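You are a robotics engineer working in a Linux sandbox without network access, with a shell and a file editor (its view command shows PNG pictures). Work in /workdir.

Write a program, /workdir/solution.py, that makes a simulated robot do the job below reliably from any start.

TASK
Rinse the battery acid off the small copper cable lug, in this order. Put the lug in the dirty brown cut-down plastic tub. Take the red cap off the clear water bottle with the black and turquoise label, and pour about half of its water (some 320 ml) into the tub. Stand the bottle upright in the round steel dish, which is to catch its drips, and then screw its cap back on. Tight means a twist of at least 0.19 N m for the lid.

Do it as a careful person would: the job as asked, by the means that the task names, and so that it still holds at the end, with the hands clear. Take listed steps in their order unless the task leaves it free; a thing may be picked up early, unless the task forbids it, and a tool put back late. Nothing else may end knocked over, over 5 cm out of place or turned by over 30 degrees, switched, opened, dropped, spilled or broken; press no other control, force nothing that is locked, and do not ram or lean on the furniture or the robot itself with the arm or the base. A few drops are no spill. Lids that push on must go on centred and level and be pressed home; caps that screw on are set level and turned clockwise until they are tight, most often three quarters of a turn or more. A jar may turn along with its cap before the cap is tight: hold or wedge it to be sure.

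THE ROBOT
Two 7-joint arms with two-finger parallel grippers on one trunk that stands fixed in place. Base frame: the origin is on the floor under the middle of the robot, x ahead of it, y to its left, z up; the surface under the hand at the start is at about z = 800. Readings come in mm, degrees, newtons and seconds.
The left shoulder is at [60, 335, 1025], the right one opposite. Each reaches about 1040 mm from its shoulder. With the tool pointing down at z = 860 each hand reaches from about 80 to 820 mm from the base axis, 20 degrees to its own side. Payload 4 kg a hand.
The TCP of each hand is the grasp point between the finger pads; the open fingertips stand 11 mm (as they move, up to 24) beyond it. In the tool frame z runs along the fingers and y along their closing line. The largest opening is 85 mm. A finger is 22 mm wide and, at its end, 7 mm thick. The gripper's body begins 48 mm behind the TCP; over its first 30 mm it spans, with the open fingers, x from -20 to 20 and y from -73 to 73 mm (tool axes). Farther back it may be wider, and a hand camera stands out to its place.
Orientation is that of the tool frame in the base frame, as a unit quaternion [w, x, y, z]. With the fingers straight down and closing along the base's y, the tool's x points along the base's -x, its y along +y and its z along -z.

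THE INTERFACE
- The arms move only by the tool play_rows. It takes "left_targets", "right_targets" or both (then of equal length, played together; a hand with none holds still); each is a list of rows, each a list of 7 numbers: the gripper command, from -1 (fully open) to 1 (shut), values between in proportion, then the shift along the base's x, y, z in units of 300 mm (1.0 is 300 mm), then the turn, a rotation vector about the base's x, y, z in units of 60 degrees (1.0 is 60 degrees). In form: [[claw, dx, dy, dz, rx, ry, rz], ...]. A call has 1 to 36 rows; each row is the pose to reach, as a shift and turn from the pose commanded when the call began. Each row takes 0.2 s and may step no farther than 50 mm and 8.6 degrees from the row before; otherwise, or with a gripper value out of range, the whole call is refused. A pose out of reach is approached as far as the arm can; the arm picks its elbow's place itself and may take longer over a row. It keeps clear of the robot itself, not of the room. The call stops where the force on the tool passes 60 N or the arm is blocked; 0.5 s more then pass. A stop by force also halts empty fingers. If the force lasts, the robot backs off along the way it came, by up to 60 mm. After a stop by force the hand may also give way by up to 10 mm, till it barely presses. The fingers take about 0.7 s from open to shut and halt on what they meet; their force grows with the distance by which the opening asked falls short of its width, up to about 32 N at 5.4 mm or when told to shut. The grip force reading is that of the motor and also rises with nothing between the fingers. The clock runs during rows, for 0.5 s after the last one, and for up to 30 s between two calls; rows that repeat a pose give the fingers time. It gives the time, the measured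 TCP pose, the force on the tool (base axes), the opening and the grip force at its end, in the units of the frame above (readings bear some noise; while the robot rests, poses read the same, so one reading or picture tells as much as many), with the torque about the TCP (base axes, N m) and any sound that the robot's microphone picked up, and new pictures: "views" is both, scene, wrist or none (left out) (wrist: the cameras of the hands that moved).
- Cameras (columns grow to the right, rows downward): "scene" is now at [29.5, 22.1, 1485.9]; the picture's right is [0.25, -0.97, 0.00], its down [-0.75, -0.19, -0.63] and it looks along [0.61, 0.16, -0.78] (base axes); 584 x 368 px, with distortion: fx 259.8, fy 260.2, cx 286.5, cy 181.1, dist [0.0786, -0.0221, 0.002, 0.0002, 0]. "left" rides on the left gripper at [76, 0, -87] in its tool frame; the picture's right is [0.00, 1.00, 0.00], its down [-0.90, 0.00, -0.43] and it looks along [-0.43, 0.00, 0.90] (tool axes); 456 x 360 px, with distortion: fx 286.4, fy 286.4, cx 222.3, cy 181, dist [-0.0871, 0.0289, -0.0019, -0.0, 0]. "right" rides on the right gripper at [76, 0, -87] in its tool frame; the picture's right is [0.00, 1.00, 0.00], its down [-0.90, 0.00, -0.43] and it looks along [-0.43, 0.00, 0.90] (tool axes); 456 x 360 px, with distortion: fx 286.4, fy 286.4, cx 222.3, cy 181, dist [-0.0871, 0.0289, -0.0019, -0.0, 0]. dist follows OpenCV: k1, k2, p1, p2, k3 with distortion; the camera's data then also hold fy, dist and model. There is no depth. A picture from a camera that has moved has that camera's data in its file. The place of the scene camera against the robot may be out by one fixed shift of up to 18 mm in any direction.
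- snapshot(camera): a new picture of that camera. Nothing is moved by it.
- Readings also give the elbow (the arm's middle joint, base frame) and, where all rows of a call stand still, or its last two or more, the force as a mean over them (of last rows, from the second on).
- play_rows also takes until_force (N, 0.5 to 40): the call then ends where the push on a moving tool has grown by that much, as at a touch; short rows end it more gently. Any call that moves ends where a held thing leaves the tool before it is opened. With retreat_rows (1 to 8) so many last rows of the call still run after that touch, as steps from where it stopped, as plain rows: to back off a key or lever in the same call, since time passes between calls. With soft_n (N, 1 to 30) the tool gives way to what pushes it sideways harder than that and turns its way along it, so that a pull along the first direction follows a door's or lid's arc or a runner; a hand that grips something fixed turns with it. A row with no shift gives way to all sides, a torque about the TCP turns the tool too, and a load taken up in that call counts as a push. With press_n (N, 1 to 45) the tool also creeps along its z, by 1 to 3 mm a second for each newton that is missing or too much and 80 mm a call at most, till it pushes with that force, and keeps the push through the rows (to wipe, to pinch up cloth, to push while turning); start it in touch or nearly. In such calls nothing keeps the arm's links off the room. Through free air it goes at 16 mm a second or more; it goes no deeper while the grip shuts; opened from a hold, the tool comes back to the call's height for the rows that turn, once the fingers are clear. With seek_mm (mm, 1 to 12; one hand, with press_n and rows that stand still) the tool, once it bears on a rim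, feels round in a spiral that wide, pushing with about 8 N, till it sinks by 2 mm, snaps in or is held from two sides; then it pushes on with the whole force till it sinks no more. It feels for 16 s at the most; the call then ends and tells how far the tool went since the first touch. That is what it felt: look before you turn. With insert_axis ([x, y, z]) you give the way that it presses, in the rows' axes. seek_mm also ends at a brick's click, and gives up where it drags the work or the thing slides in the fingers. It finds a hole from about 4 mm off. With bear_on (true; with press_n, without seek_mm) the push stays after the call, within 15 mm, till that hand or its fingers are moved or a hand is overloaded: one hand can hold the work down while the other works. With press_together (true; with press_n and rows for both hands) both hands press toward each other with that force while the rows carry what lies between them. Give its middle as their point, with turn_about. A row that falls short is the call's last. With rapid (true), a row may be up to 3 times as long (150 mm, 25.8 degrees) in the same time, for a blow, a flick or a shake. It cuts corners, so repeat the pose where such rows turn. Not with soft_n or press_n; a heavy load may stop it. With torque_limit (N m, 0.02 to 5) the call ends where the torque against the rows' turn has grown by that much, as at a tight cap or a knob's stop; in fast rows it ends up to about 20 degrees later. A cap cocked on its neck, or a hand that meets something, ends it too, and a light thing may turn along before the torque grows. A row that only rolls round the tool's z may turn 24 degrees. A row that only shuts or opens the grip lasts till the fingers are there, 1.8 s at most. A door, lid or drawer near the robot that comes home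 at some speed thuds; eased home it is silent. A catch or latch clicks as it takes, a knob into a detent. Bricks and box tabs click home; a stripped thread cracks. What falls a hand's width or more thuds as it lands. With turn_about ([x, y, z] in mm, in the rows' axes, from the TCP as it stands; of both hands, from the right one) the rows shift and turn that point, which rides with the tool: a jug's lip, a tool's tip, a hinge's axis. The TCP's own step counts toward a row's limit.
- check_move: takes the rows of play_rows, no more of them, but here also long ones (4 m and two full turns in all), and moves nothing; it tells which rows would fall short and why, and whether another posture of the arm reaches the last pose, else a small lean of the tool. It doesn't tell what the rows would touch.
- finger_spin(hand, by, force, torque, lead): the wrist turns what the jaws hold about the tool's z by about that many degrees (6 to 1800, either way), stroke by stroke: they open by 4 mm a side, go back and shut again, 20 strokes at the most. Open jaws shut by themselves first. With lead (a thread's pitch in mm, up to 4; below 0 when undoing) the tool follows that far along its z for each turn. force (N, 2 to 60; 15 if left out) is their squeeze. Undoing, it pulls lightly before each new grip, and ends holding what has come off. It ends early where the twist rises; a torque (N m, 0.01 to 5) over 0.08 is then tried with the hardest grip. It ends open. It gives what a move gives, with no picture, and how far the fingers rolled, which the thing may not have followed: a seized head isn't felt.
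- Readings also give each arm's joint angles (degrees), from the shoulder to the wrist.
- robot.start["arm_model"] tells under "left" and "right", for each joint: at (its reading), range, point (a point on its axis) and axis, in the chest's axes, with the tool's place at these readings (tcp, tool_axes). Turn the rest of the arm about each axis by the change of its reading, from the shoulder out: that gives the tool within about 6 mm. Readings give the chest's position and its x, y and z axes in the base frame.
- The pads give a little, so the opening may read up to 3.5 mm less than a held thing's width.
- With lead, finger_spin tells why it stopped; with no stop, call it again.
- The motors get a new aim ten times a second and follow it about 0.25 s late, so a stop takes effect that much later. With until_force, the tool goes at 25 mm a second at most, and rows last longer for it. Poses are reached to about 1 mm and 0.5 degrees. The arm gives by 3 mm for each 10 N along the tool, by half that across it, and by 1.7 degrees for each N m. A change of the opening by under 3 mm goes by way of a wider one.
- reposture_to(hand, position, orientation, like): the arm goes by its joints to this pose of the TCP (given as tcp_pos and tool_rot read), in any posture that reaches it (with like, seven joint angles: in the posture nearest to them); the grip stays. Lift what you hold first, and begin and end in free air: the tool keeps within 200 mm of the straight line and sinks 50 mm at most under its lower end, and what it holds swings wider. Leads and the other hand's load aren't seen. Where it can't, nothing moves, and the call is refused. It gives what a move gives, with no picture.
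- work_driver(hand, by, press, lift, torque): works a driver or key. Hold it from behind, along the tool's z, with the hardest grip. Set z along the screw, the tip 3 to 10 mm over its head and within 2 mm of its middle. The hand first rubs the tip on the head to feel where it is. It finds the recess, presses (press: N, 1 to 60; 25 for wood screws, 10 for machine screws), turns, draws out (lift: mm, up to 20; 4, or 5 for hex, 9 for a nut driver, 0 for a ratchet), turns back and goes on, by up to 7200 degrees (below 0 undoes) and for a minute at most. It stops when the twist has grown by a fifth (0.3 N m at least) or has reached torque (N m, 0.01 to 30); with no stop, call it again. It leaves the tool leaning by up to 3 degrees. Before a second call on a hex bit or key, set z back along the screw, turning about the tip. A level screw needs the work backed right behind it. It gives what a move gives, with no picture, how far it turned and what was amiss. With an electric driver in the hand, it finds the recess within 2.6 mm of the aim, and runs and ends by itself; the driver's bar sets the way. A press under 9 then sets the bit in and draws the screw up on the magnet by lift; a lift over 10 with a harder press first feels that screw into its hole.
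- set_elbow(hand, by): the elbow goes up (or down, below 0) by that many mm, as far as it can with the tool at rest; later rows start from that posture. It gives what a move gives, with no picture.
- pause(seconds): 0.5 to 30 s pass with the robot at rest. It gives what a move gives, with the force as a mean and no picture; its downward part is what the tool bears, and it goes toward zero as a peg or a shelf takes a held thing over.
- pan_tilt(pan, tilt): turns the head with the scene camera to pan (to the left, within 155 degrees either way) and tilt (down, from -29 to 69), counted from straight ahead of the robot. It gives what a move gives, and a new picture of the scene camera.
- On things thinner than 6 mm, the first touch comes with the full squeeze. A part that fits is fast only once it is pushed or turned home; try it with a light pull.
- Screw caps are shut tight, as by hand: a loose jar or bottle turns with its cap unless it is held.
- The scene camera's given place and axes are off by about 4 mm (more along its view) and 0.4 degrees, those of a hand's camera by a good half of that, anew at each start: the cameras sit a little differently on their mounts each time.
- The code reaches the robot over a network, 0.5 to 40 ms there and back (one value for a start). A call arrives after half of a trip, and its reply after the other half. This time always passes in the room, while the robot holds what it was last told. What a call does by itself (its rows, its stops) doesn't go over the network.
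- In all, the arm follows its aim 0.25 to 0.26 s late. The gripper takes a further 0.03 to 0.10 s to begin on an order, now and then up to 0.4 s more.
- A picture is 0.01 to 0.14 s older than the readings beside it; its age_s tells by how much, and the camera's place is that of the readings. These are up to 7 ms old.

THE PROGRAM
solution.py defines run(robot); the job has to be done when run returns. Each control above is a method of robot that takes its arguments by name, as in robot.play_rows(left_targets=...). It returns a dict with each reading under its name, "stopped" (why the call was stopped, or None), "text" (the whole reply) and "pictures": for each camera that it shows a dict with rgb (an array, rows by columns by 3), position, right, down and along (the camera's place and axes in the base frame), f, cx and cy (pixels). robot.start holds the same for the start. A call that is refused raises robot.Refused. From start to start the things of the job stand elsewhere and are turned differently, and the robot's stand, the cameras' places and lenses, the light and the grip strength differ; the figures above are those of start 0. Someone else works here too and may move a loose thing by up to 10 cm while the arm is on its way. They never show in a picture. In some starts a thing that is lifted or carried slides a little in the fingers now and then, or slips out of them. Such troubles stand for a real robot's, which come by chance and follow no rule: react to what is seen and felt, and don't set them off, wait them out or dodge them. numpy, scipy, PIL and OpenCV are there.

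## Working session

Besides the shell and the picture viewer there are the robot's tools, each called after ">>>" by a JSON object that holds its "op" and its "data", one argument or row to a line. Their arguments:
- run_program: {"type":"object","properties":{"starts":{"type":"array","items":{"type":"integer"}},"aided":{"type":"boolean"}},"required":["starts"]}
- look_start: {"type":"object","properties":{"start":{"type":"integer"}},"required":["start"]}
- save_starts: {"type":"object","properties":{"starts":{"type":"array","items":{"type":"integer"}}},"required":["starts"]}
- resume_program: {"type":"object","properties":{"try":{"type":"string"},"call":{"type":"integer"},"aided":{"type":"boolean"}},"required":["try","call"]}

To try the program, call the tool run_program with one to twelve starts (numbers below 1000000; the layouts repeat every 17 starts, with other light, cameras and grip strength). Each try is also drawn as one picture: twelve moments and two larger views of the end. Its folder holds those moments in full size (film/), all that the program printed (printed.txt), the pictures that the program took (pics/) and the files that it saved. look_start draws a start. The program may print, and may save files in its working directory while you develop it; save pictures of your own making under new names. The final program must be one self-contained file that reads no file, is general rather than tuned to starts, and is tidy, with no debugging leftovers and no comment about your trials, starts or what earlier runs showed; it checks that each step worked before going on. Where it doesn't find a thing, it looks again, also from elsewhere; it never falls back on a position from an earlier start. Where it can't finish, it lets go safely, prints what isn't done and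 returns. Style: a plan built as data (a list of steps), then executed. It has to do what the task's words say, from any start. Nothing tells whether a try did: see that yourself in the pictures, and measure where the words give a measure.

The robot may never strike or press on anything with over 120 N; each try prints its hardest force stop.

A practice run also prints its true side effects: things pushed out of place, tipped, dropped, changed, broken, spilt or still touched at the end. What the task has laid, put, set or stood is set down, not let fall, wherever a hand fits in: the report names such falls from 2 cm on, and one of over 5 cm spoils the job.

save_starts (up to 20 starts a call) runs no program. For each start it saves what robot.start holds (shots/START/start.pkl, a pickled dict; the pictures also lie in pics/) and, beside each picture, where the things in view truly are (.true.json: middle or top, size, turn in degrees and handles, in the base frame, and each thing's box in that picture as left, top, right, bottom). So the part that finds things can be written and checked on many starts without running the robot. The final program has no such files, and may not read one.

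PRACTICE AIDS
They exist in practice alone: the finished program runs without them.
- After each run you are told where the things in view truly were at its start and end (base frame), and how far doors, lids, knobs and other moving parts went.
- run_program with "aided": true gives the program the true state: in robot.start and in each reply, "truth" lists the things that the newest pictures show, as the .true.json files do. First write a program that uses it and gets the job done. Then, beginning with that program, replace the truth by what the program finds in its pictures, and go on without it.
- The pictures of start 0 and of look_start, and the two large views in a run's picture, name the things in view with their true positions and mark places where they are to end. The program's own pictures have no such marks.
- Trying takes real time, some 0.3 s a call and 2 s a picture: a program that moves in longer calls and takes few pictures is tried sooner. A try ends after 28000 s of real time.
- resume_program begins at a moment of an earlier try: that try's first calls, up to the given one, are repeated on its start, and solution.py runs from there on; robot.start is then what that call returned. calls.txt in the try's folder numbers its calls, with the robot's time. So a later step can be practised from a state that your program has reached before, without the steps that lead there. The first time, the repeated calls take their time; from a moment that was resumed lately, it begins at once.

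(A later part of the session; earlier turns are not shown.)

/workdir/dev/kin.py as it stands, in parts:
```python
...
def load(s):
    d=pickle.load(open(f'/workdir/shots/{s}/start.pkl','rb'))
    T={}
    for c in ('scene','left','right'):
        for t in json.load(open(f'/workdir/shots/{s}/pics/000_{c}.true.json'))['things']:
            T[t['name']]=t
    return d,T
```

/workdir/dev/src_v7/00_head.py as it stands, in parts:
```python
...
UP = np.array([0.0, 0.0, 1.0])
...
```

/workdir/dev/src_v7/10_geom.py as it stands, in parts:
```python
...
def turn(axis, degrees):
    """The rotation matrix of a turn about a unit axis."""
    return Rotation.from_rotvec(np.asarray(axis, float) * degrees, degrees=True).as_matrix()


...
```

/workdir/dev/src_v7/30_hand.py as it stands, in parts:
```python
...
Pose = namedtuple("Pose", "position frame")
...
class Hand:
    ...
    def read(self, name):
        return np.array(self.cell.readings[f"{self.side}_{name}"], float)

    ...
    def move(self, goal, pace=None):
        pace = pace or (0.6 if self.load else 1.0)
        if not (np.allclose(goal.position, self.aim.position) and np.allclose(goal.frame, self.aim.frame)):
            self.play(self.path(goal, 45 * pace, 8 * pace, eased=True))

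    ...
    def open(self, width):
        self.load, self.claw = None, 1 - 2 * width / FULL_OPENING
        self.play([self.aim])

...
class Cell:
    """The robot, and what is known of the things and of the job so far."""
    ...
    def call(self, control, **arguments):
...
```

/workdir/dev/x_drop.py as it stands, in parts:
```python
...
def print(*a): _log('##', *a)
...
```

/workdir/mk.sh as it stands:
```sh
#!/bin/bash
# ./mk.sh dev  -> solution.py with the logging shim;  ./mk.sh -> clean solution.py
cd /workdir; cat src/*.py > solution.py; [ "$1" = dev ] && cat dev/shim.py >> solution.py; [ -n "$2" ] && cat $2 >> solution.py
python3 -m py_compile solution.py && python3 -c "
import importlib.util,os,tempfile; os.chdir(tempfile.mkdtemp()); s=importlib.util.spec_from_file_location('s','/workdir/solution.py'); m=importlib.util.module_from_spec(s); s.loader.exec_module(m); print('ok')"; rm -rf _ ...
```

```bash
cd /workdir; md5sum solution.py; ls runs/027_start1000 runs/027_start1000/film runs/027_start1000/pics | head -90; tail -30 runs/027_start1000/calls.txt | cut -c1-220
```

```text
d33a50e4b5a84f053782884916929093  solution.py
runs/027_start1000:
calls.txt
film
film.png
pics
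printed.txt
solution.py

runs/027_start1000/film:
00_0s.png
01_22s.png
02_40s.png
03_58s.png
04_75s.png
05_92s.png
06_117s.png
07_141s.png
08_170s.png
09_208s.png
10_244s.png
11_286s.png

runs/027_start1000/pics:
000_left.json
000_left.png
000_right.json
000_right.png
000_scene.json
000_scene.png
005_left.json
005_left.png
009_right.json
009_right.png
011_right.json
011_right.png
013_right.json
013_right.png
021_right.json
021_right.png
031_right.json
031_right.png
032_right.json
032_right.png
041_left.json
041_left.png
043_left.json
043_left.png
046_left.json
046_left.png
050_left.json
050_left.png
053_left.json
053_left.png
055_left.json
055_left.png
058_left.json
058_left.png
063_left.json
063_left.png
099_right.json
099_right.png
100_right.json
100_right.png
104_right.json
104_right.png
105_left.json
105_left.png
108_left.json
108_left.png
110_left.json
110_left.png
126_right.json
126_right.png
128_left.json
128_left.png
130_right.json
130_right.png
131_left.json
131_left.png
136_right.json
136_right.png
137_left.json
137_left.png
140_left.json
140_left.png
142_left.json
142_left.png
148_left.json
148_left.png
152_left.json
143 231.5 s snapshot
144 231.6 s snapshot
145 232.5 s play_rows
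146 236.9 s play_rows
147 237.8 s play_rows
148 239.0 s play_rows
149 242.9 s play_rows
150 243.8 s play_rows
151 248.2 s play_rows
152 249.2 s play_rows
153 250.8 s play_rows
154 254.8 s play_rows
155 255.9 s play_rows
156 260.2 s play_rows
157 261.2 s play_rows
158 262.7 s play_rows
159 266.3 s play_rows
160 267.3 s play_rows
161 268.2 s play_rows
162 269.2 s play_rows
163 270.9 s play_rows
164 271.8 s play_rows
165 273.7 s play_rows
166 274.6 s play_rows
167 275.6 s play_rows
168 278.1 s play_rows
169 279.7 s play_rows
170 283.2 s play_rows
171 285.6 s play_rows
172 285.6 s snapshot
```

View /workdir/runs/027_start1007/film.png

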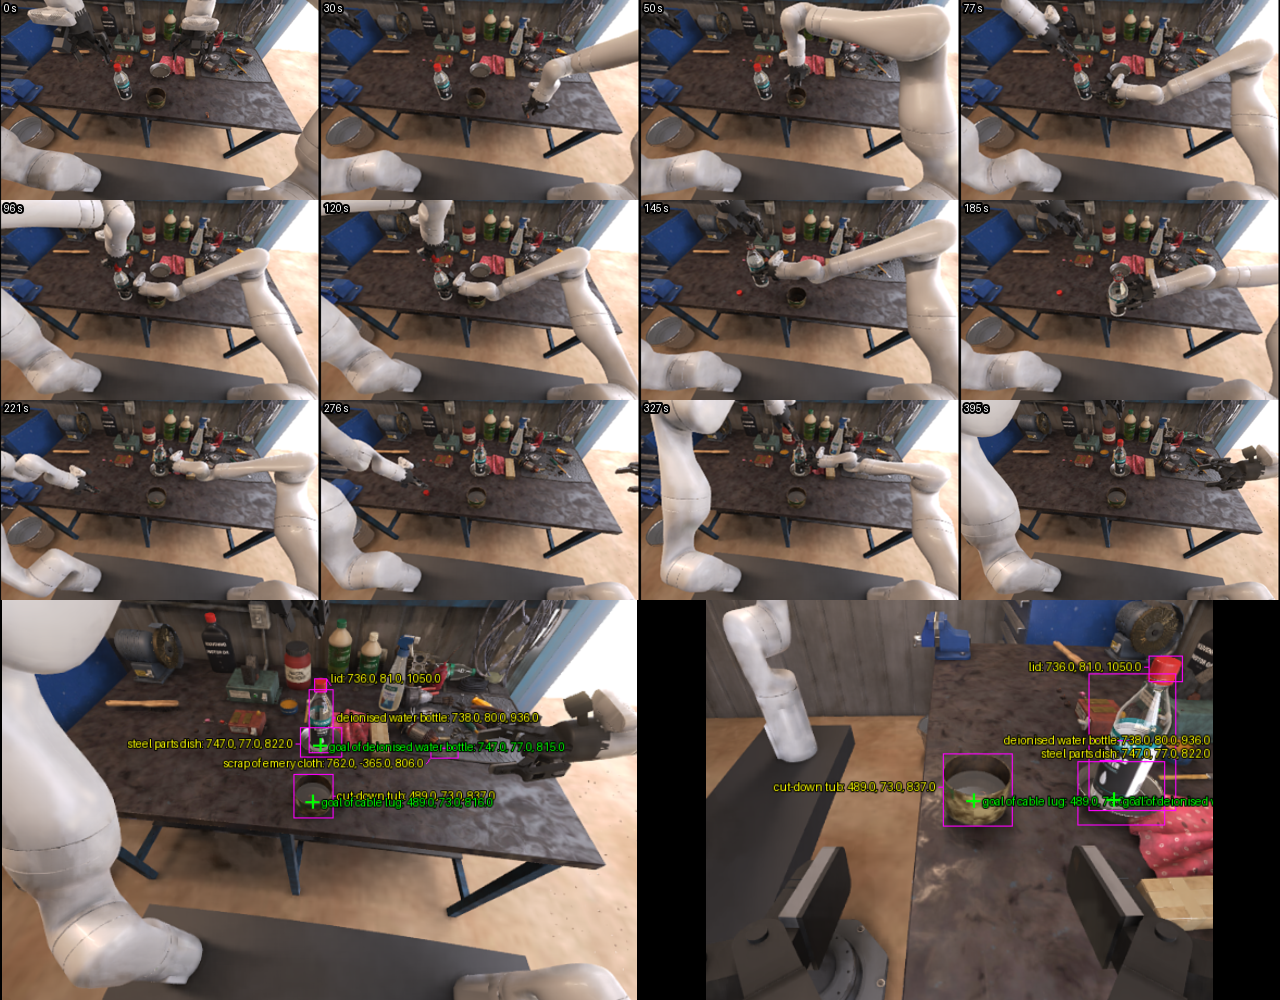

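```bash
cd /workdir && cat > dev/verify.py <<'EOF'
"""verify.py RUNPREFIX: per run, the tub before the pour (right cam) and the two end views."""
import sys,glob,json,re
from PIL import Image, ImageDraw
runs=sorted(glob.glob(f'/workdir/runs/{sys.argv[1]}*'))
T=200; sheet=Image.new('RGB',(2*(T+2*T+T//1)+10,((len(runs)+1)//2)*(T+2)))
for k,d in enumerate(runs):
    pics=sorted(glob.glob(d+'/pics/*.png')); num=lambda p:int(p.split('/')[-1][:3])
    rights=[p for p in pics if p.endswith('right.png') and num(p)>0]
    # the last right picture taken with the fingers pointing down
    down=[p for p in rights if json.load(open(p[:-3]+'json'))['along'][2]<-0.7]
    first_side=min(num(p) for p in rights if p not in down)
    lug=[p for p in down if num(p)<first_side][-1]
    x0,y0=(k%2)*(4*T+10),(k//2)*(T+2)
    sheet.paste(Image.open(lug).crop((128,40,328,240)),(x0,y0))
    film=Image.open(d+'/film.png')
    sheet.paste(film.crop((706,600,1213,900)).resize((2*T-60,T)),(x0+T,y0))
    sheet.paste(Image.open([p for p in pics if p.endswith('left.png')][-1]).crop((70,40,386,283)).resize((T+60,T)),(x0+3*T-60,y0))
    ImageDraw.Draw(sheet).text((x0+3,y0+3),d.split('start')[1],fill=(255,255,0))
sheet.save('/workdir/view/verify.png'); print(sheet.size)
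EOF
python3 dev/verify.py 027
```

```text
(1610, 1212)
```

View /workdir/view/verify.png

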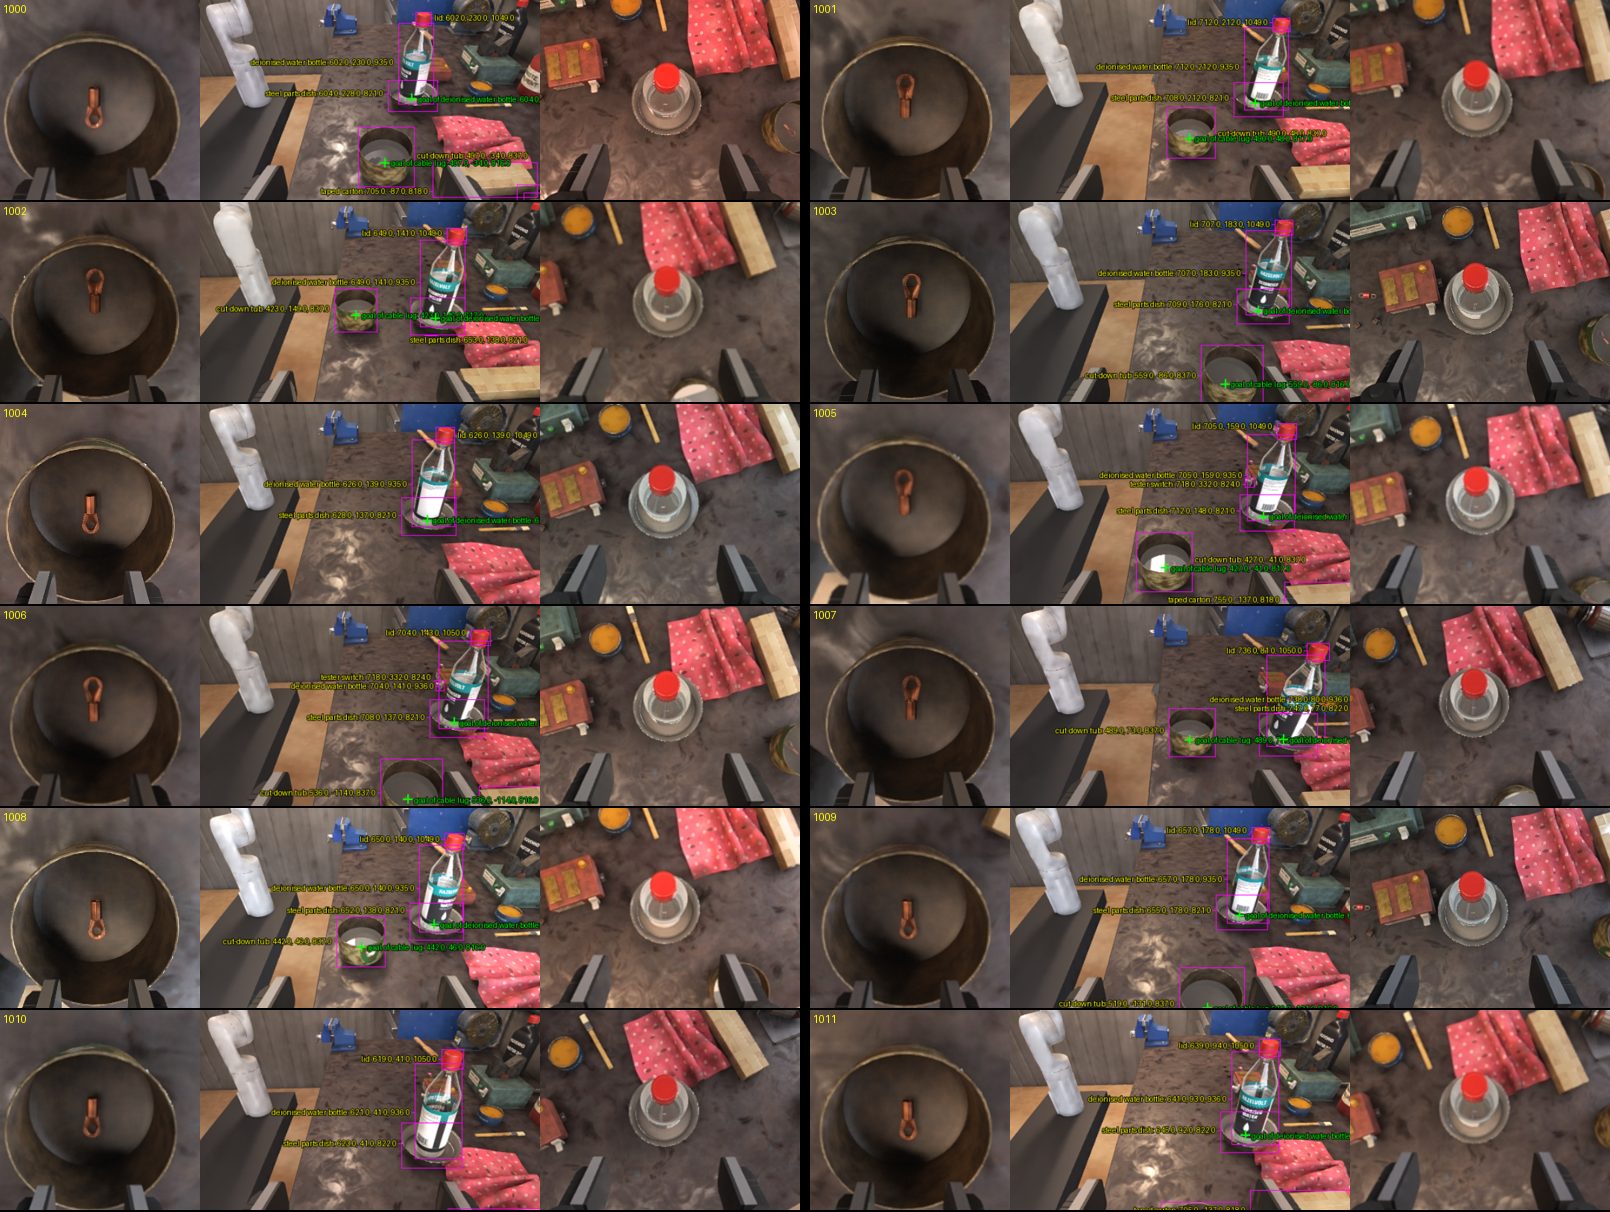

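```bash
cd /workdir && cp solution.py dev/final_v7.py && for s in 1000 1002 1010; do echo == $s; tail -24 runs/027_start$s/calls.txt | awk '{d=$2-p; p=$2; printf "%s:%.1f ", $1, d} END{print ""}'; done
cat src/00_head.py src/10_geom.py src/20_vision.py src/30_hand.py > solution.py; cat >> solution.py <<'EOF'


def run(robot):
    cell = Cell(robot); hand = cell.left; hand.claw = 1.0; cell.right.claw = 0
    def yaw(reply):
        t = {x['name']: x for x in reply.get('truth') or []}
        return [(t[n].get('yaw'), t[n]['centre'][2]) for n in ('lid', 'deionised water bottle') if n in t]
    print('opening', hand.read('opening'), cell.right.read('opening'), 'torque', hand.read('wrist_torque')[2], yaw(cell.call('snapshot', camera='right')))
    seen = []
    for k in range(14):
        hand.move(Pose(hand.aim.position, turn(UP, 1.5) @ hand.aim.frame))
        seen.append(round(float(hand.read('wrist_torque')[2]), 2))
    print('undoing by 1.5 deg steps:', seen, yaw(cell.call('snapshot', camera='right')))
EOF
python3 -m py_compile solution.py; rm -rf __pycache__
```

```text
== 1000
149:242.9 150:0.9 151:4.4 152:1.0 153:1.6 154:4.0 155:1.1 156:4.3 157:1.0 158:1.5 159:3.6 160:1.0 161:0.9 162:1.0 163:1.7 164:0.9 165:1.9 166:0.9 167:1.0 168:2.5 169:1.6 170:3.5 171:2.4 172:0.0 
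== 1002
149:248.9 150:0.9 151:3.9 152:0.9 153:4.4 154:0.9 155:1.1 156:3.5 157:0.9 158:0.9 159:0.9 160:1.0 161:0.9 162:0.9 163:0.9 164:0.9 165:1.2 166:0.9 167:0.9 168:2.5 169:1.7 170:2.9 171:2.2 172:0.0 
== 1010
153:269.5 154:4.3 155:1.0 156:1.1 157:4.0 158:0.9 159:4.4 160:0.9 161:1.1 162:3.1 163:1.7 164:0.9 165:1.0 166:0.9 167:1.0 168:0.9 169:1.9 170:0.9 171:1.4 172:2.5 173:1.5 174:2.5 175:1.7 176:0.0 
```

>>> {"op": "resume_program", "data": {
  "try": "027_start1000",
  "call": 164,
  "aided": true
}}

```text
start 1000: the program ran to its end; ended at 285 s after 16 calls; force stops 0; side effects: battery water is still touched; battery water/cap is still touched; picture: runs/028_start1000/film.png
truly, at the start (base frame, mm): cable lug middle [389.0, 57.0, 805.0], turned 42.0 degrees; cut-down tub middle [496.0, -33.0, 837.0], turned 21.0 degrees; deionised water bottle middle [372.0, 371.0, 921.0], turned -60.0 degrees; dish top [604.0, 228.0, 814.0], turned 111.0 degrees; lid middle [372.0, 371.0, 1035.0], turned -60.0 degrees; steel parts dish middle [604.0, 228.0, 821.0], turned 111.0 degrees
truly, at the end (base frame, mm): cable lug middle [492.0, -40.0, 809.0], turned 35.0 degrees; cut-down tub middle [497.0, -34.0, 837.0], turned 20.0 degrees; deionised water bottle middle [601.0, 231.0, 936.0], turned -69.0 degrees; dish top [604.0, 228.0, 814.0], turned 111.0 degrees; lid middle [600.0, 230.0, 1050.0], turned -146.0 degrees; steel parts dish middle [604.0, 228.0, 821.0], turned 111.0 degrees; tester switch middle [668.0, 382.0, 824.0], turned to -17.9 degrees (shut -18.0, open 18.0); spotted rag middle [754.0, 40.0, 807.0], its own corners [[652.0, 150.0, 801.0], [653.0, -57.0, 801.0], [852.0, -48.0, 801.0], [861.0, 128.0, 801.0]],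 74% lying open; grease tin middle [850.0, 280.0, 817.0], turned -90.0 degrees; grease brush middle [853.0, 204.0, 803.0], turned 2.0 degrees; growler switch middle [866.0, 384.0, 840.0], turned to -17.9 degrees (shut -18.0, open 18.0); new carbon brush middle [670.0, 520.0, 807.0], turned -50.0 degrees; taped carton middle [705.0, -87.0, 818.0], turned -89.0 degrees; 50 amp fuse link middle [735.0, 530.0, 804.0], turned -108.0 degrees; new carbon brush middle [670.0, 565.0, 807.0], turned -70.0 degrees; 30 amp fuse link middle [735.0, 590.0, 804.0], turned -78.0 degrees
truly, parts that move: shift fork turns from 0 (shut) to 22 (open) degrees: -0 at the start, -0 to -0 on the way, -0 at the end; centre plate turns from 0 (shut) to 360 (open) degrees: 0 at the start, 0 to 0 on the way, 0 at the end; tester switch turns from -18 (shut) to 18 (open) degrees: -17.9 at the start, -17.9 to -17.9 on the way, -17.9 at the end; drive pinion slides from 0 (shut) to 15 (open) mm: -0 at the start, -0 to -0 on the way, -0 at the end; spray trigger turns from 0 (shut) to 16 (open) degrees: -0 at the start, -0 to -0 on the way, -0 at the end; growler switch turns from -18 (shut) to 18 (open) degrees: -17.9 at the start, -17.9 to -17.9 on the way, -17.9 at the end
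opening 34.6 68.8 torque 0.41 [(-165.0, 1050.0), (-70.0, 936.0)]
undoing by 1.5 deg steps: [0.17, -0.19, -0.3, -0.32, -0.36, -0.33, -0.29, -0.3, -0.3, -0.27, -0.23, -0.22, -0.19, -0.15] [(-146.0, 1050.0), (-69.0, 936.0)]
```

>>> {"op": "resume_program", "data": {
  "try": "027_start1002",
  "call": 164,
  "aided": true
}}

```text
start 1002: the program ran to its end; ended at 286 s after 16 calls; force stops 0; side effects: battery water is still touched; battery water/cap is still touched; picture: runs/029_start1002/film.png
truly, at the start (base frame, mm): cable lug middle [591.0, -279.0, 805.0], turned -172.0 degrees; cut-down tub middle [423.0, 149.0, 837.0], turned -167.0 degrees; deionised water bottle middle [547.0, 401.0, 921.0], turned -24.0 degrees; dish top [653.0, 138.0, 814.0], turned 97.0 degrees; lid middle [547.0, 401.0, 1035.0], turned -24.0 degrees
truly, at the end (base frame, mm): cut-down tub middle [423.0, 149.0, 837.0], turned -167.0 degrees; deionised water bottle middle [649.0, 142.0, 936.0], turned -40.0 degrees; lid middle [648.0, 142.0, 1050.0], turned -112.0 degrees; steel parts dish middle [653.0, 138.0, 821.0], turned 97.0 degrees; spotted rag middle [804.0, 40.0, 807.0], its own corners [[702.0, 150.0, 801.0], [703.0, -57.0, 801.0], [902.0, -48.0, 801.0], [911.0, 128.0, 801.0]], 74% lying open; tester switch middle [718.0, 382.0, 824.0], turned to -17.9 degrees (shut -18.0, open 18.0); taped carton middle [755.0, -87.0, 818.0], turned -89.0 degrees; grease brush middle [903.0, 204.0, 803.0], turned 2.0 degrees; grease tin middle [900.0, 280.0, 817.0], turned -90.0 degrees; drive pinion middle [827.0, -167.0, 834.0], slid to -0.0 (shut 0.0, open 15.0); growler switch middle [916.0, 384.0, 840.0], turned to -17.9 degrees (shut -18.0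, open 18.0); shift fork middle [817.0, -188.0, 868.0], turned to -0.0 degrees (shut 0.0, open 22.0); centre plate middle [807.0, -191.0, 839.0], turned to 0.0 degrees (shut 0.0, open 360.0); starter armature middle [791.0, -210.0, 834.0], turned -131.0 degrees; new carbon brush middle [720.0, 520.0, 807.0], turned -50.0 degrees; spray bottle middle [964.0, -132.0, 907.0], turned -104.0 degrees
truly, parts that move: shift fork turns from 0 (shut) to 22 (open) degrees: -0 at the start, -0 to -0 on the way, -0 at the end; centre plate turns from 0 (shut) to 360 (open) degrees: 0 at the start, 0 to 0 on the way, 0 at the end; drive pinion slides from 0 (shut) to 15 (open) mm: -0 at the start, -0 to -0 on the way, -0 at the end; tester switch turns from -18 (shut) to 18 (open) degrees: -17.9 at the start, -17.9 to -17.9 on the way, -17.9 at the end; growler switch turns from -18 (shut) to 18 (open) degrees: -17.9 at the start, -17.9 to -17.9 on the way, -17.9 at the end
opening 33.7 70.3 torque 0.42 [(-131.0, 1050.0), (-41.0, 936.0)]
undoing by 1.5 deg steps: [0.04, -0.26, -0.28, -0.34, -0.33, -0.33, -0.34, -0.29, -0.28, -0.25, -0.24, -0.24, -0.2, -0.09] [(-112.0, 1050.0), (-40.0, 936.0)]
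```

>>> {"op": "resume_program", "data": {
  "try": "027_start1010",
  "call": 168,
  "aided": true
}}

```text
start 1010: the program ran to its end; ended at 310 s after 16 calls; force stops 0; side effects: battery water is still touched; battery water/cap is still touched; picture: runs/030_start1010/film.png
truly, at the start (base frame, mm): cable lug middle [360.0, -52.0, 805.0], turned 112.0 degrees; cut-down tub middle [465.0, -331.0, 837.0], turned 51.0 degrees; deionised water bottle middle [448.0, 395.0, 921.0], turned -172.0 degrees; dish top [623.0, 40.0, 815.0], turned -34.0 degrees; lid middle [448.0, 395.0, 1035.0], turned -172.0 degrees
truly, at the end (base frame, mm): cable lug middle [458.0, -330.0, 809.0], turned -1.0 degrees; cut-down tub middle [465.0, -329.0, 837.0], turned 51.0 degrees; deionised water bottle middle [621.0, 40.0, 936.0], turned -179.0 degrees; dish top [623.0, 41.0, 815.0], turned -34.0 degrees; lid middle [619.0, 39.0, 1050.0], turned 99.0 degrees; steel parts dish middle [623.0, 41.0, 822.0], turned -34.0 degrees; spotted rag middle [754.0, -60.0, 807.0], its own corners [[652.0, 50.0, 801.0], [653.0, -157.0, 801.0], [852.0, -148.0, 801.0], [861.0, 28.0, 801.0]], 74% lying open; taped carton middle [705.0, -187.0, 818.0], turned -89.0 degrees; tester switch middle [668.0, 282.0, 824.0], turned to -17.9 degrees (shut -18.0, open 18.0); grease brush middle [853.0, 104.0, 803.0], turned 2.0 degrees; grease tin middle [850.0, 180.0, 817.0], turned -90.0 degrees; drive pinion middle [777.0, -267.0, 834.0], slid to -0.0 (shut 0.0, open 15.0); growler switch middle [866.0, 284.0, 840.0], turned to -17.9 degrees (shut -18.0, open 18.0); shift fork middle [767.0, -288.0, 868.0], turned to -0.0 degrees (shut 0.0, open 22.0); centre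 plate middle [757.0, -291.0, 839.0], turned to 0.0 degrees (shut 0.0, open 360.0); starter armature middle [741.0, -310.0, 834.0], turned -131.0 degrees
truly, parts that move: centre plate turns from 0 (shut) to 360 (open) degrees: 0 at the start, 0 to 0 on the way, 0 at the end; shift fork turns from 0 (shut) to 22 (open) degrees: -0 at the start, -0 to -0 on the way, -0 at the end; drive pinion slides from 0 (shut) to 15 (open) mm: -0 at the start, -0 to -0 on the way, -0 at the end; tester switch turns from -18 (shut) to 18 (open) degrees: -17.9 at the start, -17.9 to -17.9 on the way, -17.9 at the end; growler switch turns from -18 (shut) to 18 (open) degrees: -17.9 at the start, -17.9 to -17.9 on the way, -17.9 at the end
opening 33.9 69.5 torque 0.4 [(79.0, 1050.0), (180.0, 936.0)]
undoing by 1.5 deg steps: [0.13, -0.23, -0.34, -0.34, -0.35, -0.32, -0.34, -0.32, -0.27, -0.26, -0.25, -0.18, -0.18, -0.18] [(99.0, 1050.0), (-179.0, 936.0)]
```

```bash
cd /workdir && ./mk.sh && cmp solution.py dev/final_v7.py && md5sum solution.py
```

```text
ok
d33a50e4b5a84f053782884916929093  solution.py
```

>>> {"op": "run_program", "data": {
  "starts": [1012,1013,1014,1015,1016],
  "aided": false
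}}

```text
start 1012: the program ran to its end; ended at 291 s after 176 calls; force stops 0; side effects: none; picture: runs/031_start1012/film.png
truly, at the start (base frame, mm): cable lug middle [475.0, -437.0, 805.0], turned 112.0 degrees; cut-down tub middle [475.0, -130.0, 837.0], turned 58.0 degrees; deionised water bottle middle [491.0, 22.0, 921.0], turned -151.0 degrees; dish top [650.0, 32.0, 815.0], turned 79.0 degrees; lid middle [491.0, 22.0, 1035.0], turned -151.0 degrees; scrap of emery cloth middle [662.0, -415.0, 806.0], its own corners [[646.0, -372.0, 805.0], [642.0, -457.0, 807.0], [679.0, -458.0, 806.0], [682.0, -374.0, 807.0]], 94% lying open; starter armature middle [741.0, -310.0, 834.0], turned -131.0 degrees; shift fork middle [767.0, -289.0, 868.0], turned to -0.0 degrees (shut 0.0, open 22.0)
truly, at the end (base frame, mm): cut-down tub middle [476.0, -131.0, 837.0], turned 57.0 degrees; deionised water bottle middle [645.0, 34.0, 936.0], turned -175.0 degrees; dish top [651.0, 32.0, 815.0], turned 79.0 degrees; lid middle [642.0, 34.0, 1050.0], turned 147.0 degrees; scrap of emery cloth middle [662.0, -415.0, 806.0], its own corners [[646.0, -372.0, 805.0], [642.0, -457.0, 807.0], [679.0, -458.0, 806.0], [682.0, -374.0, 807.0]], 94% lying open; starter armature middle [741.0, -310.0, 834.0], turned -131.0 degrees; shift fork middle [767.0, -289.0, 868.0], turned to -0.0 degrees (shut 0.0, open 22.0); taped carton middle [705.0, -187.0, 818.0], turned -89.0 degrees; centre plate middle [757.0, -291.0, 839.0], turned to 0.0 degrees (shut 0.0, open 360.0); solenoid plunger middle [721.0, -405.0, 813.0], turned -80.0 degrees; carbon brush middle [690.0, -472.0, 811.0], turned 10.0 degrees; drive pinion middle [777.0, -268.0, 834.0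], slid to -0.0 (shut 0.0, open 15.0); carbon brush middle [678.0, -508.0, 811.0], turned -80.0 degrees; steel parts dish middle [650.0, 32.0, 822.0], turned 79.0 degrees; rubber ring middle [772.0, -383.0, 806.0], turned -90.0 degrees
truly, parts that move: shift fork turns from 0 (shut) to 22 (open) degrees: -0 at the start, -0 to -0 on the way, -0 at the end; centre plate turns from 0 (shut) to 360 (open) degrees: 0 at the start, 0 to 0 on the way, 0 at the end; drive pinion slides from 0 (shut) to 15 (open) mm: -0 at the start, -0 to -0 on the way, -0 at the end; tester switch turns from -18 (shut) to 18 (open) degrees: -17.9 at the start, -17.9 to -17.9 on the way, -17.9 at the end; growler switch turns from -18 (shut) to 18 (open) degrees: -17.9 at the start, -17.9 to -17.9 on the way, -17.9 at the end; spray trigger turns from 0 (shut) to 16 (open) degrees: -0 at the start, -0 to -0 on the way, -0 at the end
About 307 ml are in the tub.
The cap took 264 degrees and a twist of 0.55 N m.
The job is done.

start 1013: the program ran to its end; ended at 298 s after 177 calls; force stops 0; side effects: none; picture: runs/031_start1013/film.png
truly, at the start (base frame, mm): cable lug middle [462.0, -367.0, 805.0], turned -41.0 degrees; cut-down tub middle [533.0, 68.0, 837.0], turned -101.0 degrees; deionised water bottle middle [427.0, 232.0, 921.0], turned 32.0 degrees; dish top [721.0, 177.0, 814.0], turned -50.0 degrees; lid middle [427.0, 232.0, 1035.0], turned 32.0 degrees
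truly, at the end (base frame, mm): cut-down tub middle [534.0, 67.0, 837.0], turned -102.0 degrees; deionised water bottle middle [718.0, 183.0, 935.0], turned 4.0 degrees; dish top [721.0, 177.0, 814.0], turned -50.0 degrees; lid middle [718.0, 183.0, 1049.0], turned -35.0 degrees; steel parts dish middle [721.0, 177.0, 821.0], turned -50.0 degrees; scrap of emery cloth middle [762.0, -315.0, 806.0], its own corners [[746.0, -272.0, 805.0], [742.0, -357.0, 807.0], [779.0, -358.0, 806.0], [782.0, -274.0, 807.0]], 94% lying open
truly, parts that move: centre plate turns from 0 (shut) to 360 (open) degrees: 0 at the start, 0 to 0 on the way, 0 at the end; tester switch turns from -18 (shut) to 18 (open) degrees: -17.9 at the start, -17.9 to -17.9 on the way, -17.9 at the end; growler switch turns from -18 (shut) to 18 (open) degrees: -17.9 at the start, -17.9 to -17.9 on the way, -17.9 at the end; drive pinion slides from 0 (shut) to 15 (open) mm: -0 at the start, -0 to -0 on the way, -0 at the end; spray trigger turns from 0 (shut) to 16 (open) degrees: -0 at the start, -0 to -0 on the way, -0 at the end
About 344 ml are in the tub.
The cap took 264 degrees and a twist of 0.60 N m.
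The job is done.

start 1014: the program ran to its end; ended at 467 s after 266 calls; force stops 0; side effects: none; picture: runs/031_start1014/film.png
truly, at the start (base frame, mm): cable lug middle [597.0, -409.0, 805.0], turned -49.0 degrees; cut-down tub middle [483.0, -102.0, 837.0], turned 23.0 degrees; deionised water bottle middle [451.0, 165.0, 921.0], turned -157.0 degrees; dish top [671.0, 226.0, 814.0], turned -71.0 degrees; lid middle [451.0, 165.0, 1035.0], turned -157.0 degrees
truly, at the end (base frame, mm): cut-down tub middle [482.0, -101.0, 837.0], turned 23.0 degrees; deionised water bottle middle [670.0, 232.0, 935.0], turned 173.0 degrees; dish top [671.0, 226.0, 814.0], turned -71.0 degrees; lid middle [670.0, 232.0, 1049.0], turned -94.0 degrees; scrap of emery cloth middle [712.0, -365.0, 806.0], its own corners [[696.0, -322.0, 805.0], [692.0, -407.0, 807.0], [729.0, -408.0, 806.0], [732.0, -324.0, 807.0]], 94% lying open; starter armature middle [791.0, -260.0, 834.0], turned -131.0 degrees; steel parts dish middle [671.0, 226.0, 821.0], turned -71.0 degrees; shift fork middle [817.0, -238.0, 868.0], turned to -0.0 degrees (shut 0.0, open 22.0); tester switch middle [718.0, 332.0, 824.0], turned to -17.9 degrees (shut -18.0, open 18.0); taped carton middle [755.0, -137.0, 818.0], turned -89.0 degrees; solenoid plunger middle [772.0, -355.0, 813.0], turned -80.0 degrees; centre plate middle [807.0, -241.0, 839.0], turned to 0.0 degrees (shut 0.0, open 360.0)
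truly, parts that move: shift fork turns from 0 (shut) to 22 (open) degrees: -0 at the start, -0 to -0 on the way, -0 at the end; centre plate turns from 0 (shut) to 360 (open) degrees: 0 at the start, 0 to 0 on the way, 0 at the end; drive pinion slides from 0 (shut) to 15 (open) mm: -0 at the start, -0 to -0 on the way, -0 at the end; tester switch turns from -18 (shut) to 18 (open) degrees: -17.9 at the start, -17.9 to -17.9 on the way, -17.9 at the end; growler switch turns from -18 (shut) to 18 (open) degrees: -17.9 at the start, -17.9 to -17.9 on the way, -17.9 at the end
Tried to set the cap down, but the cap slipped out of the fingers.
About 314 ml are in the tub.
The cap took 265 degrees and a twist of 0.45 N m.
The job is done.

start 1015: the program ran to its end; ended at 282 s after 172 calls; force stops 0; side effects: none; picture: runs/031_start1015/film.png
truly, at the start (base frame, mm): cable lug middle [485.0, -149.0, 805.0], turned -148.0 degrees; cut-down tub middle [417.0, 70.0, 837.0], turned -131.0 degrees; deionised water bottle middle [515.0, 210.0, 921.0], turned 0.0 degrees; dish top [675.0, 279.0, 814.0], turned 95.0 degrees; lid middle [515.0, 210.0, 1035.0], turned 0.0 degrees
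truly, at the end (base frame, mm): cut-down tub middle [417.0, 70.0, 837.0], turned -131.0 degrees; deionised water bottle middle [682.0, 290.0, 935.0], turned -10.0 degrees; dish top [675.0, 279.0, 814.0], turned 95.0 degrees; lid middle [682.0, 290.0, 1049.0], turned -59.0 degrees; scrap of emery cloth middle [662.0, -315.0, 806.0], its own corners [[646.0, -272.0, 805.0], [642.0, -357.0, 807.0], [679.0, -358.0, 806.0], [682.0, -274.0, 807.0]], 94% lying open; starter armature middle [741.0, -210.0, 834.0], turned -131.0 degrees; carbon brush middle [690.0, -372.0, 811.0], turned 10.0 degrees; carbon brush middle [678.0, -408.0, 811.0], turned -80.0 degrees; solenoid plunger middle [721.0, -305.0, 813.0], turned -80.0 degrees; shift fork middle [767.0, -189.0, 868.0], turned to -0.0 degrees (shut 0.0, open 22.0); centre plate middle [757.0, -191.0, 839.0], turned to 0.0 degrees (shut 0.0, open 360.0); keeper sleeve middle [708.0, -448.0, 813.0], turned -90.0 degrees; tester switch middle [668.0, 382.0, 824.0], turned to -17.9 degrees (shut -18.0, open 18.0); steel parts dish middle [675.0, 279.0, 821.0], turned 95.0 degrees; taped carton middle [705.0, -87.0, 818.0], turned -89.0 degrees; drive pinion middle [777.0, -168.0, 834.0], slid to -0.0 (shut 0.0, open 15.0)
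truly, parts that move: shift fork turns from 0 (shut) to 22 (open) degrees: -0 at the start, -0 to -0 on the way, -0 at the end; centre plate turns from 0 (shut) to 360 (open) degrees: 0 at the start, 0 to 0 on the way, 0 at the end; drive pinion slides from 0 (shut) to 15 (open) mm: -0 at the start, -0 to -0 on the way, -0 at the end; tester switch turns from -18 (shut) to 18 (open) degrees: -17.9 at the start, -17.9 to -17.9 on the way, -17.9 at the end; growler switch turns from -18 (shut) to 18 (open) degrees: -17.9 at the start, -17.9 to -17.9 on the way, -17.9 at the end
About 321 ml are in the tub.
The cap took 266 degrees and a twist of 0.43 N m.
The job is done.

start 1016: the program ran to its end; ended at 290 s after 170 calls; force stops 0; side effects: none; picture: runs/031_start1016/film.png
truly, at the start (base frame, mm): cable lug middle [502.0, 39.0, 805.0], turned 71.0 degrees; cut-down tub middle [577.0, -142.0, 837.0], turned 170.0 degrees; deionised water bottle middle [479.0, 337.0, 921.0], turned -68.0 degrees; dish top [652.0, 255.0, 814.0], turned 19.0 degrees; lid middle [479.0, 337.0, 1035.0], turned -68.0 degrees
truly, at the end (base frame, mm): cut-down tub middle [576.0, -141.0, 837.0], turned 170.0 degrees; deionised water bottle middle [648.0, 261.0, 935.0], turned -70.0 degrees; dish top [652.0, 255.0, 814.0], turned 19.0 degrees; lid middle [648.0, 261.0, 1049.0], turned -146.0 degrees; scrap of emery cloth middle [712.0, -365.0, 806.0], its own corners [[696.0, -322.0, 805.0], [692.0, -407.0, 807.0], [729.0, -408.0, 806.0], [732.0, -324.0, 807.0]], 94% lying open; starter armature middle [791.0, -260.0, 834.0], turned -131.0 degrees; steel parts dish middle [652.0, 255.0, 821.0], turned 19.0 degrees; carbon brush middle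 [740.0, -422.0, 811.0], turned 10.0 degrees; shift fork middle [817.0, -239.0, 868.0], turned to -0.0 degrees (shut 0.0, open 22.0); tester switch middle [718.0, 332.0, 824.0], turned to -17.9 degrees (shut -18.0, open 18.0); taped carton middle [755.0, -137.0, 818.0], turned -89.0 degrees; solenoid plunger middle [771.0, -355.0, 813.0], turned -80.0 degrees; carbon brush middle [728.0, -458.0, 811.0], turned -80.0 degrees; centre plate middle [807.0, -241.0, 839.0], turned to 0.0 degrees (shut 0.0, open 360.0)
truly, parts that move: shift fork turns from 0 (shut) to 22 (open) degrees: -0 at the start, -0 to -0 on the way, -0 at the end; centre plate turns from 0 (shut) to 360 (open) degrees: 0 at the start, 0 to 0 on the way, 0 at the end; drive pinion slides from 0 (shut) to 15 (open) mm: -0 at the start, -0 to -0 on the way, -0 at the end; tester switch turns from -18 (shut) to 18 (open) degrees: -17.9 at the start, -17.9 to -17.9 on the way, -17.9 at the end; growler switch turns from -18 (shut) to 18 (open) degrees: -17.9 at the start, -17.9 to -17.9 on the way, -17.9 at the end
About 322 ml are in the tub.
The cap took 265 degrees and a twist of 0.68 N m.
The job is done.
```

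```bash
cd /workdir && cmp solution.py dev/final_v7.py && cmp solution.py runs/031_start1016/solution.py && echo same && python3 dev/verify.py 031
```

```text
same
(1610, 606)
```

View /workdir/view/verify.png

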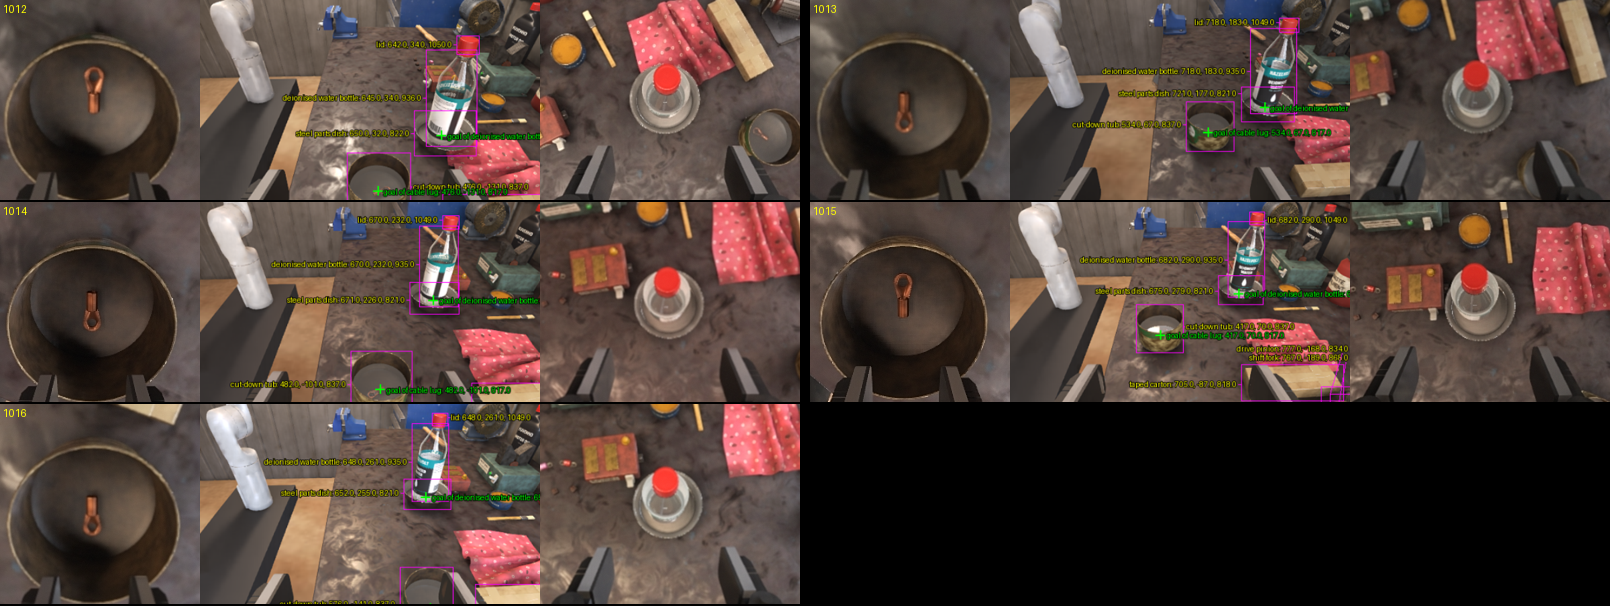

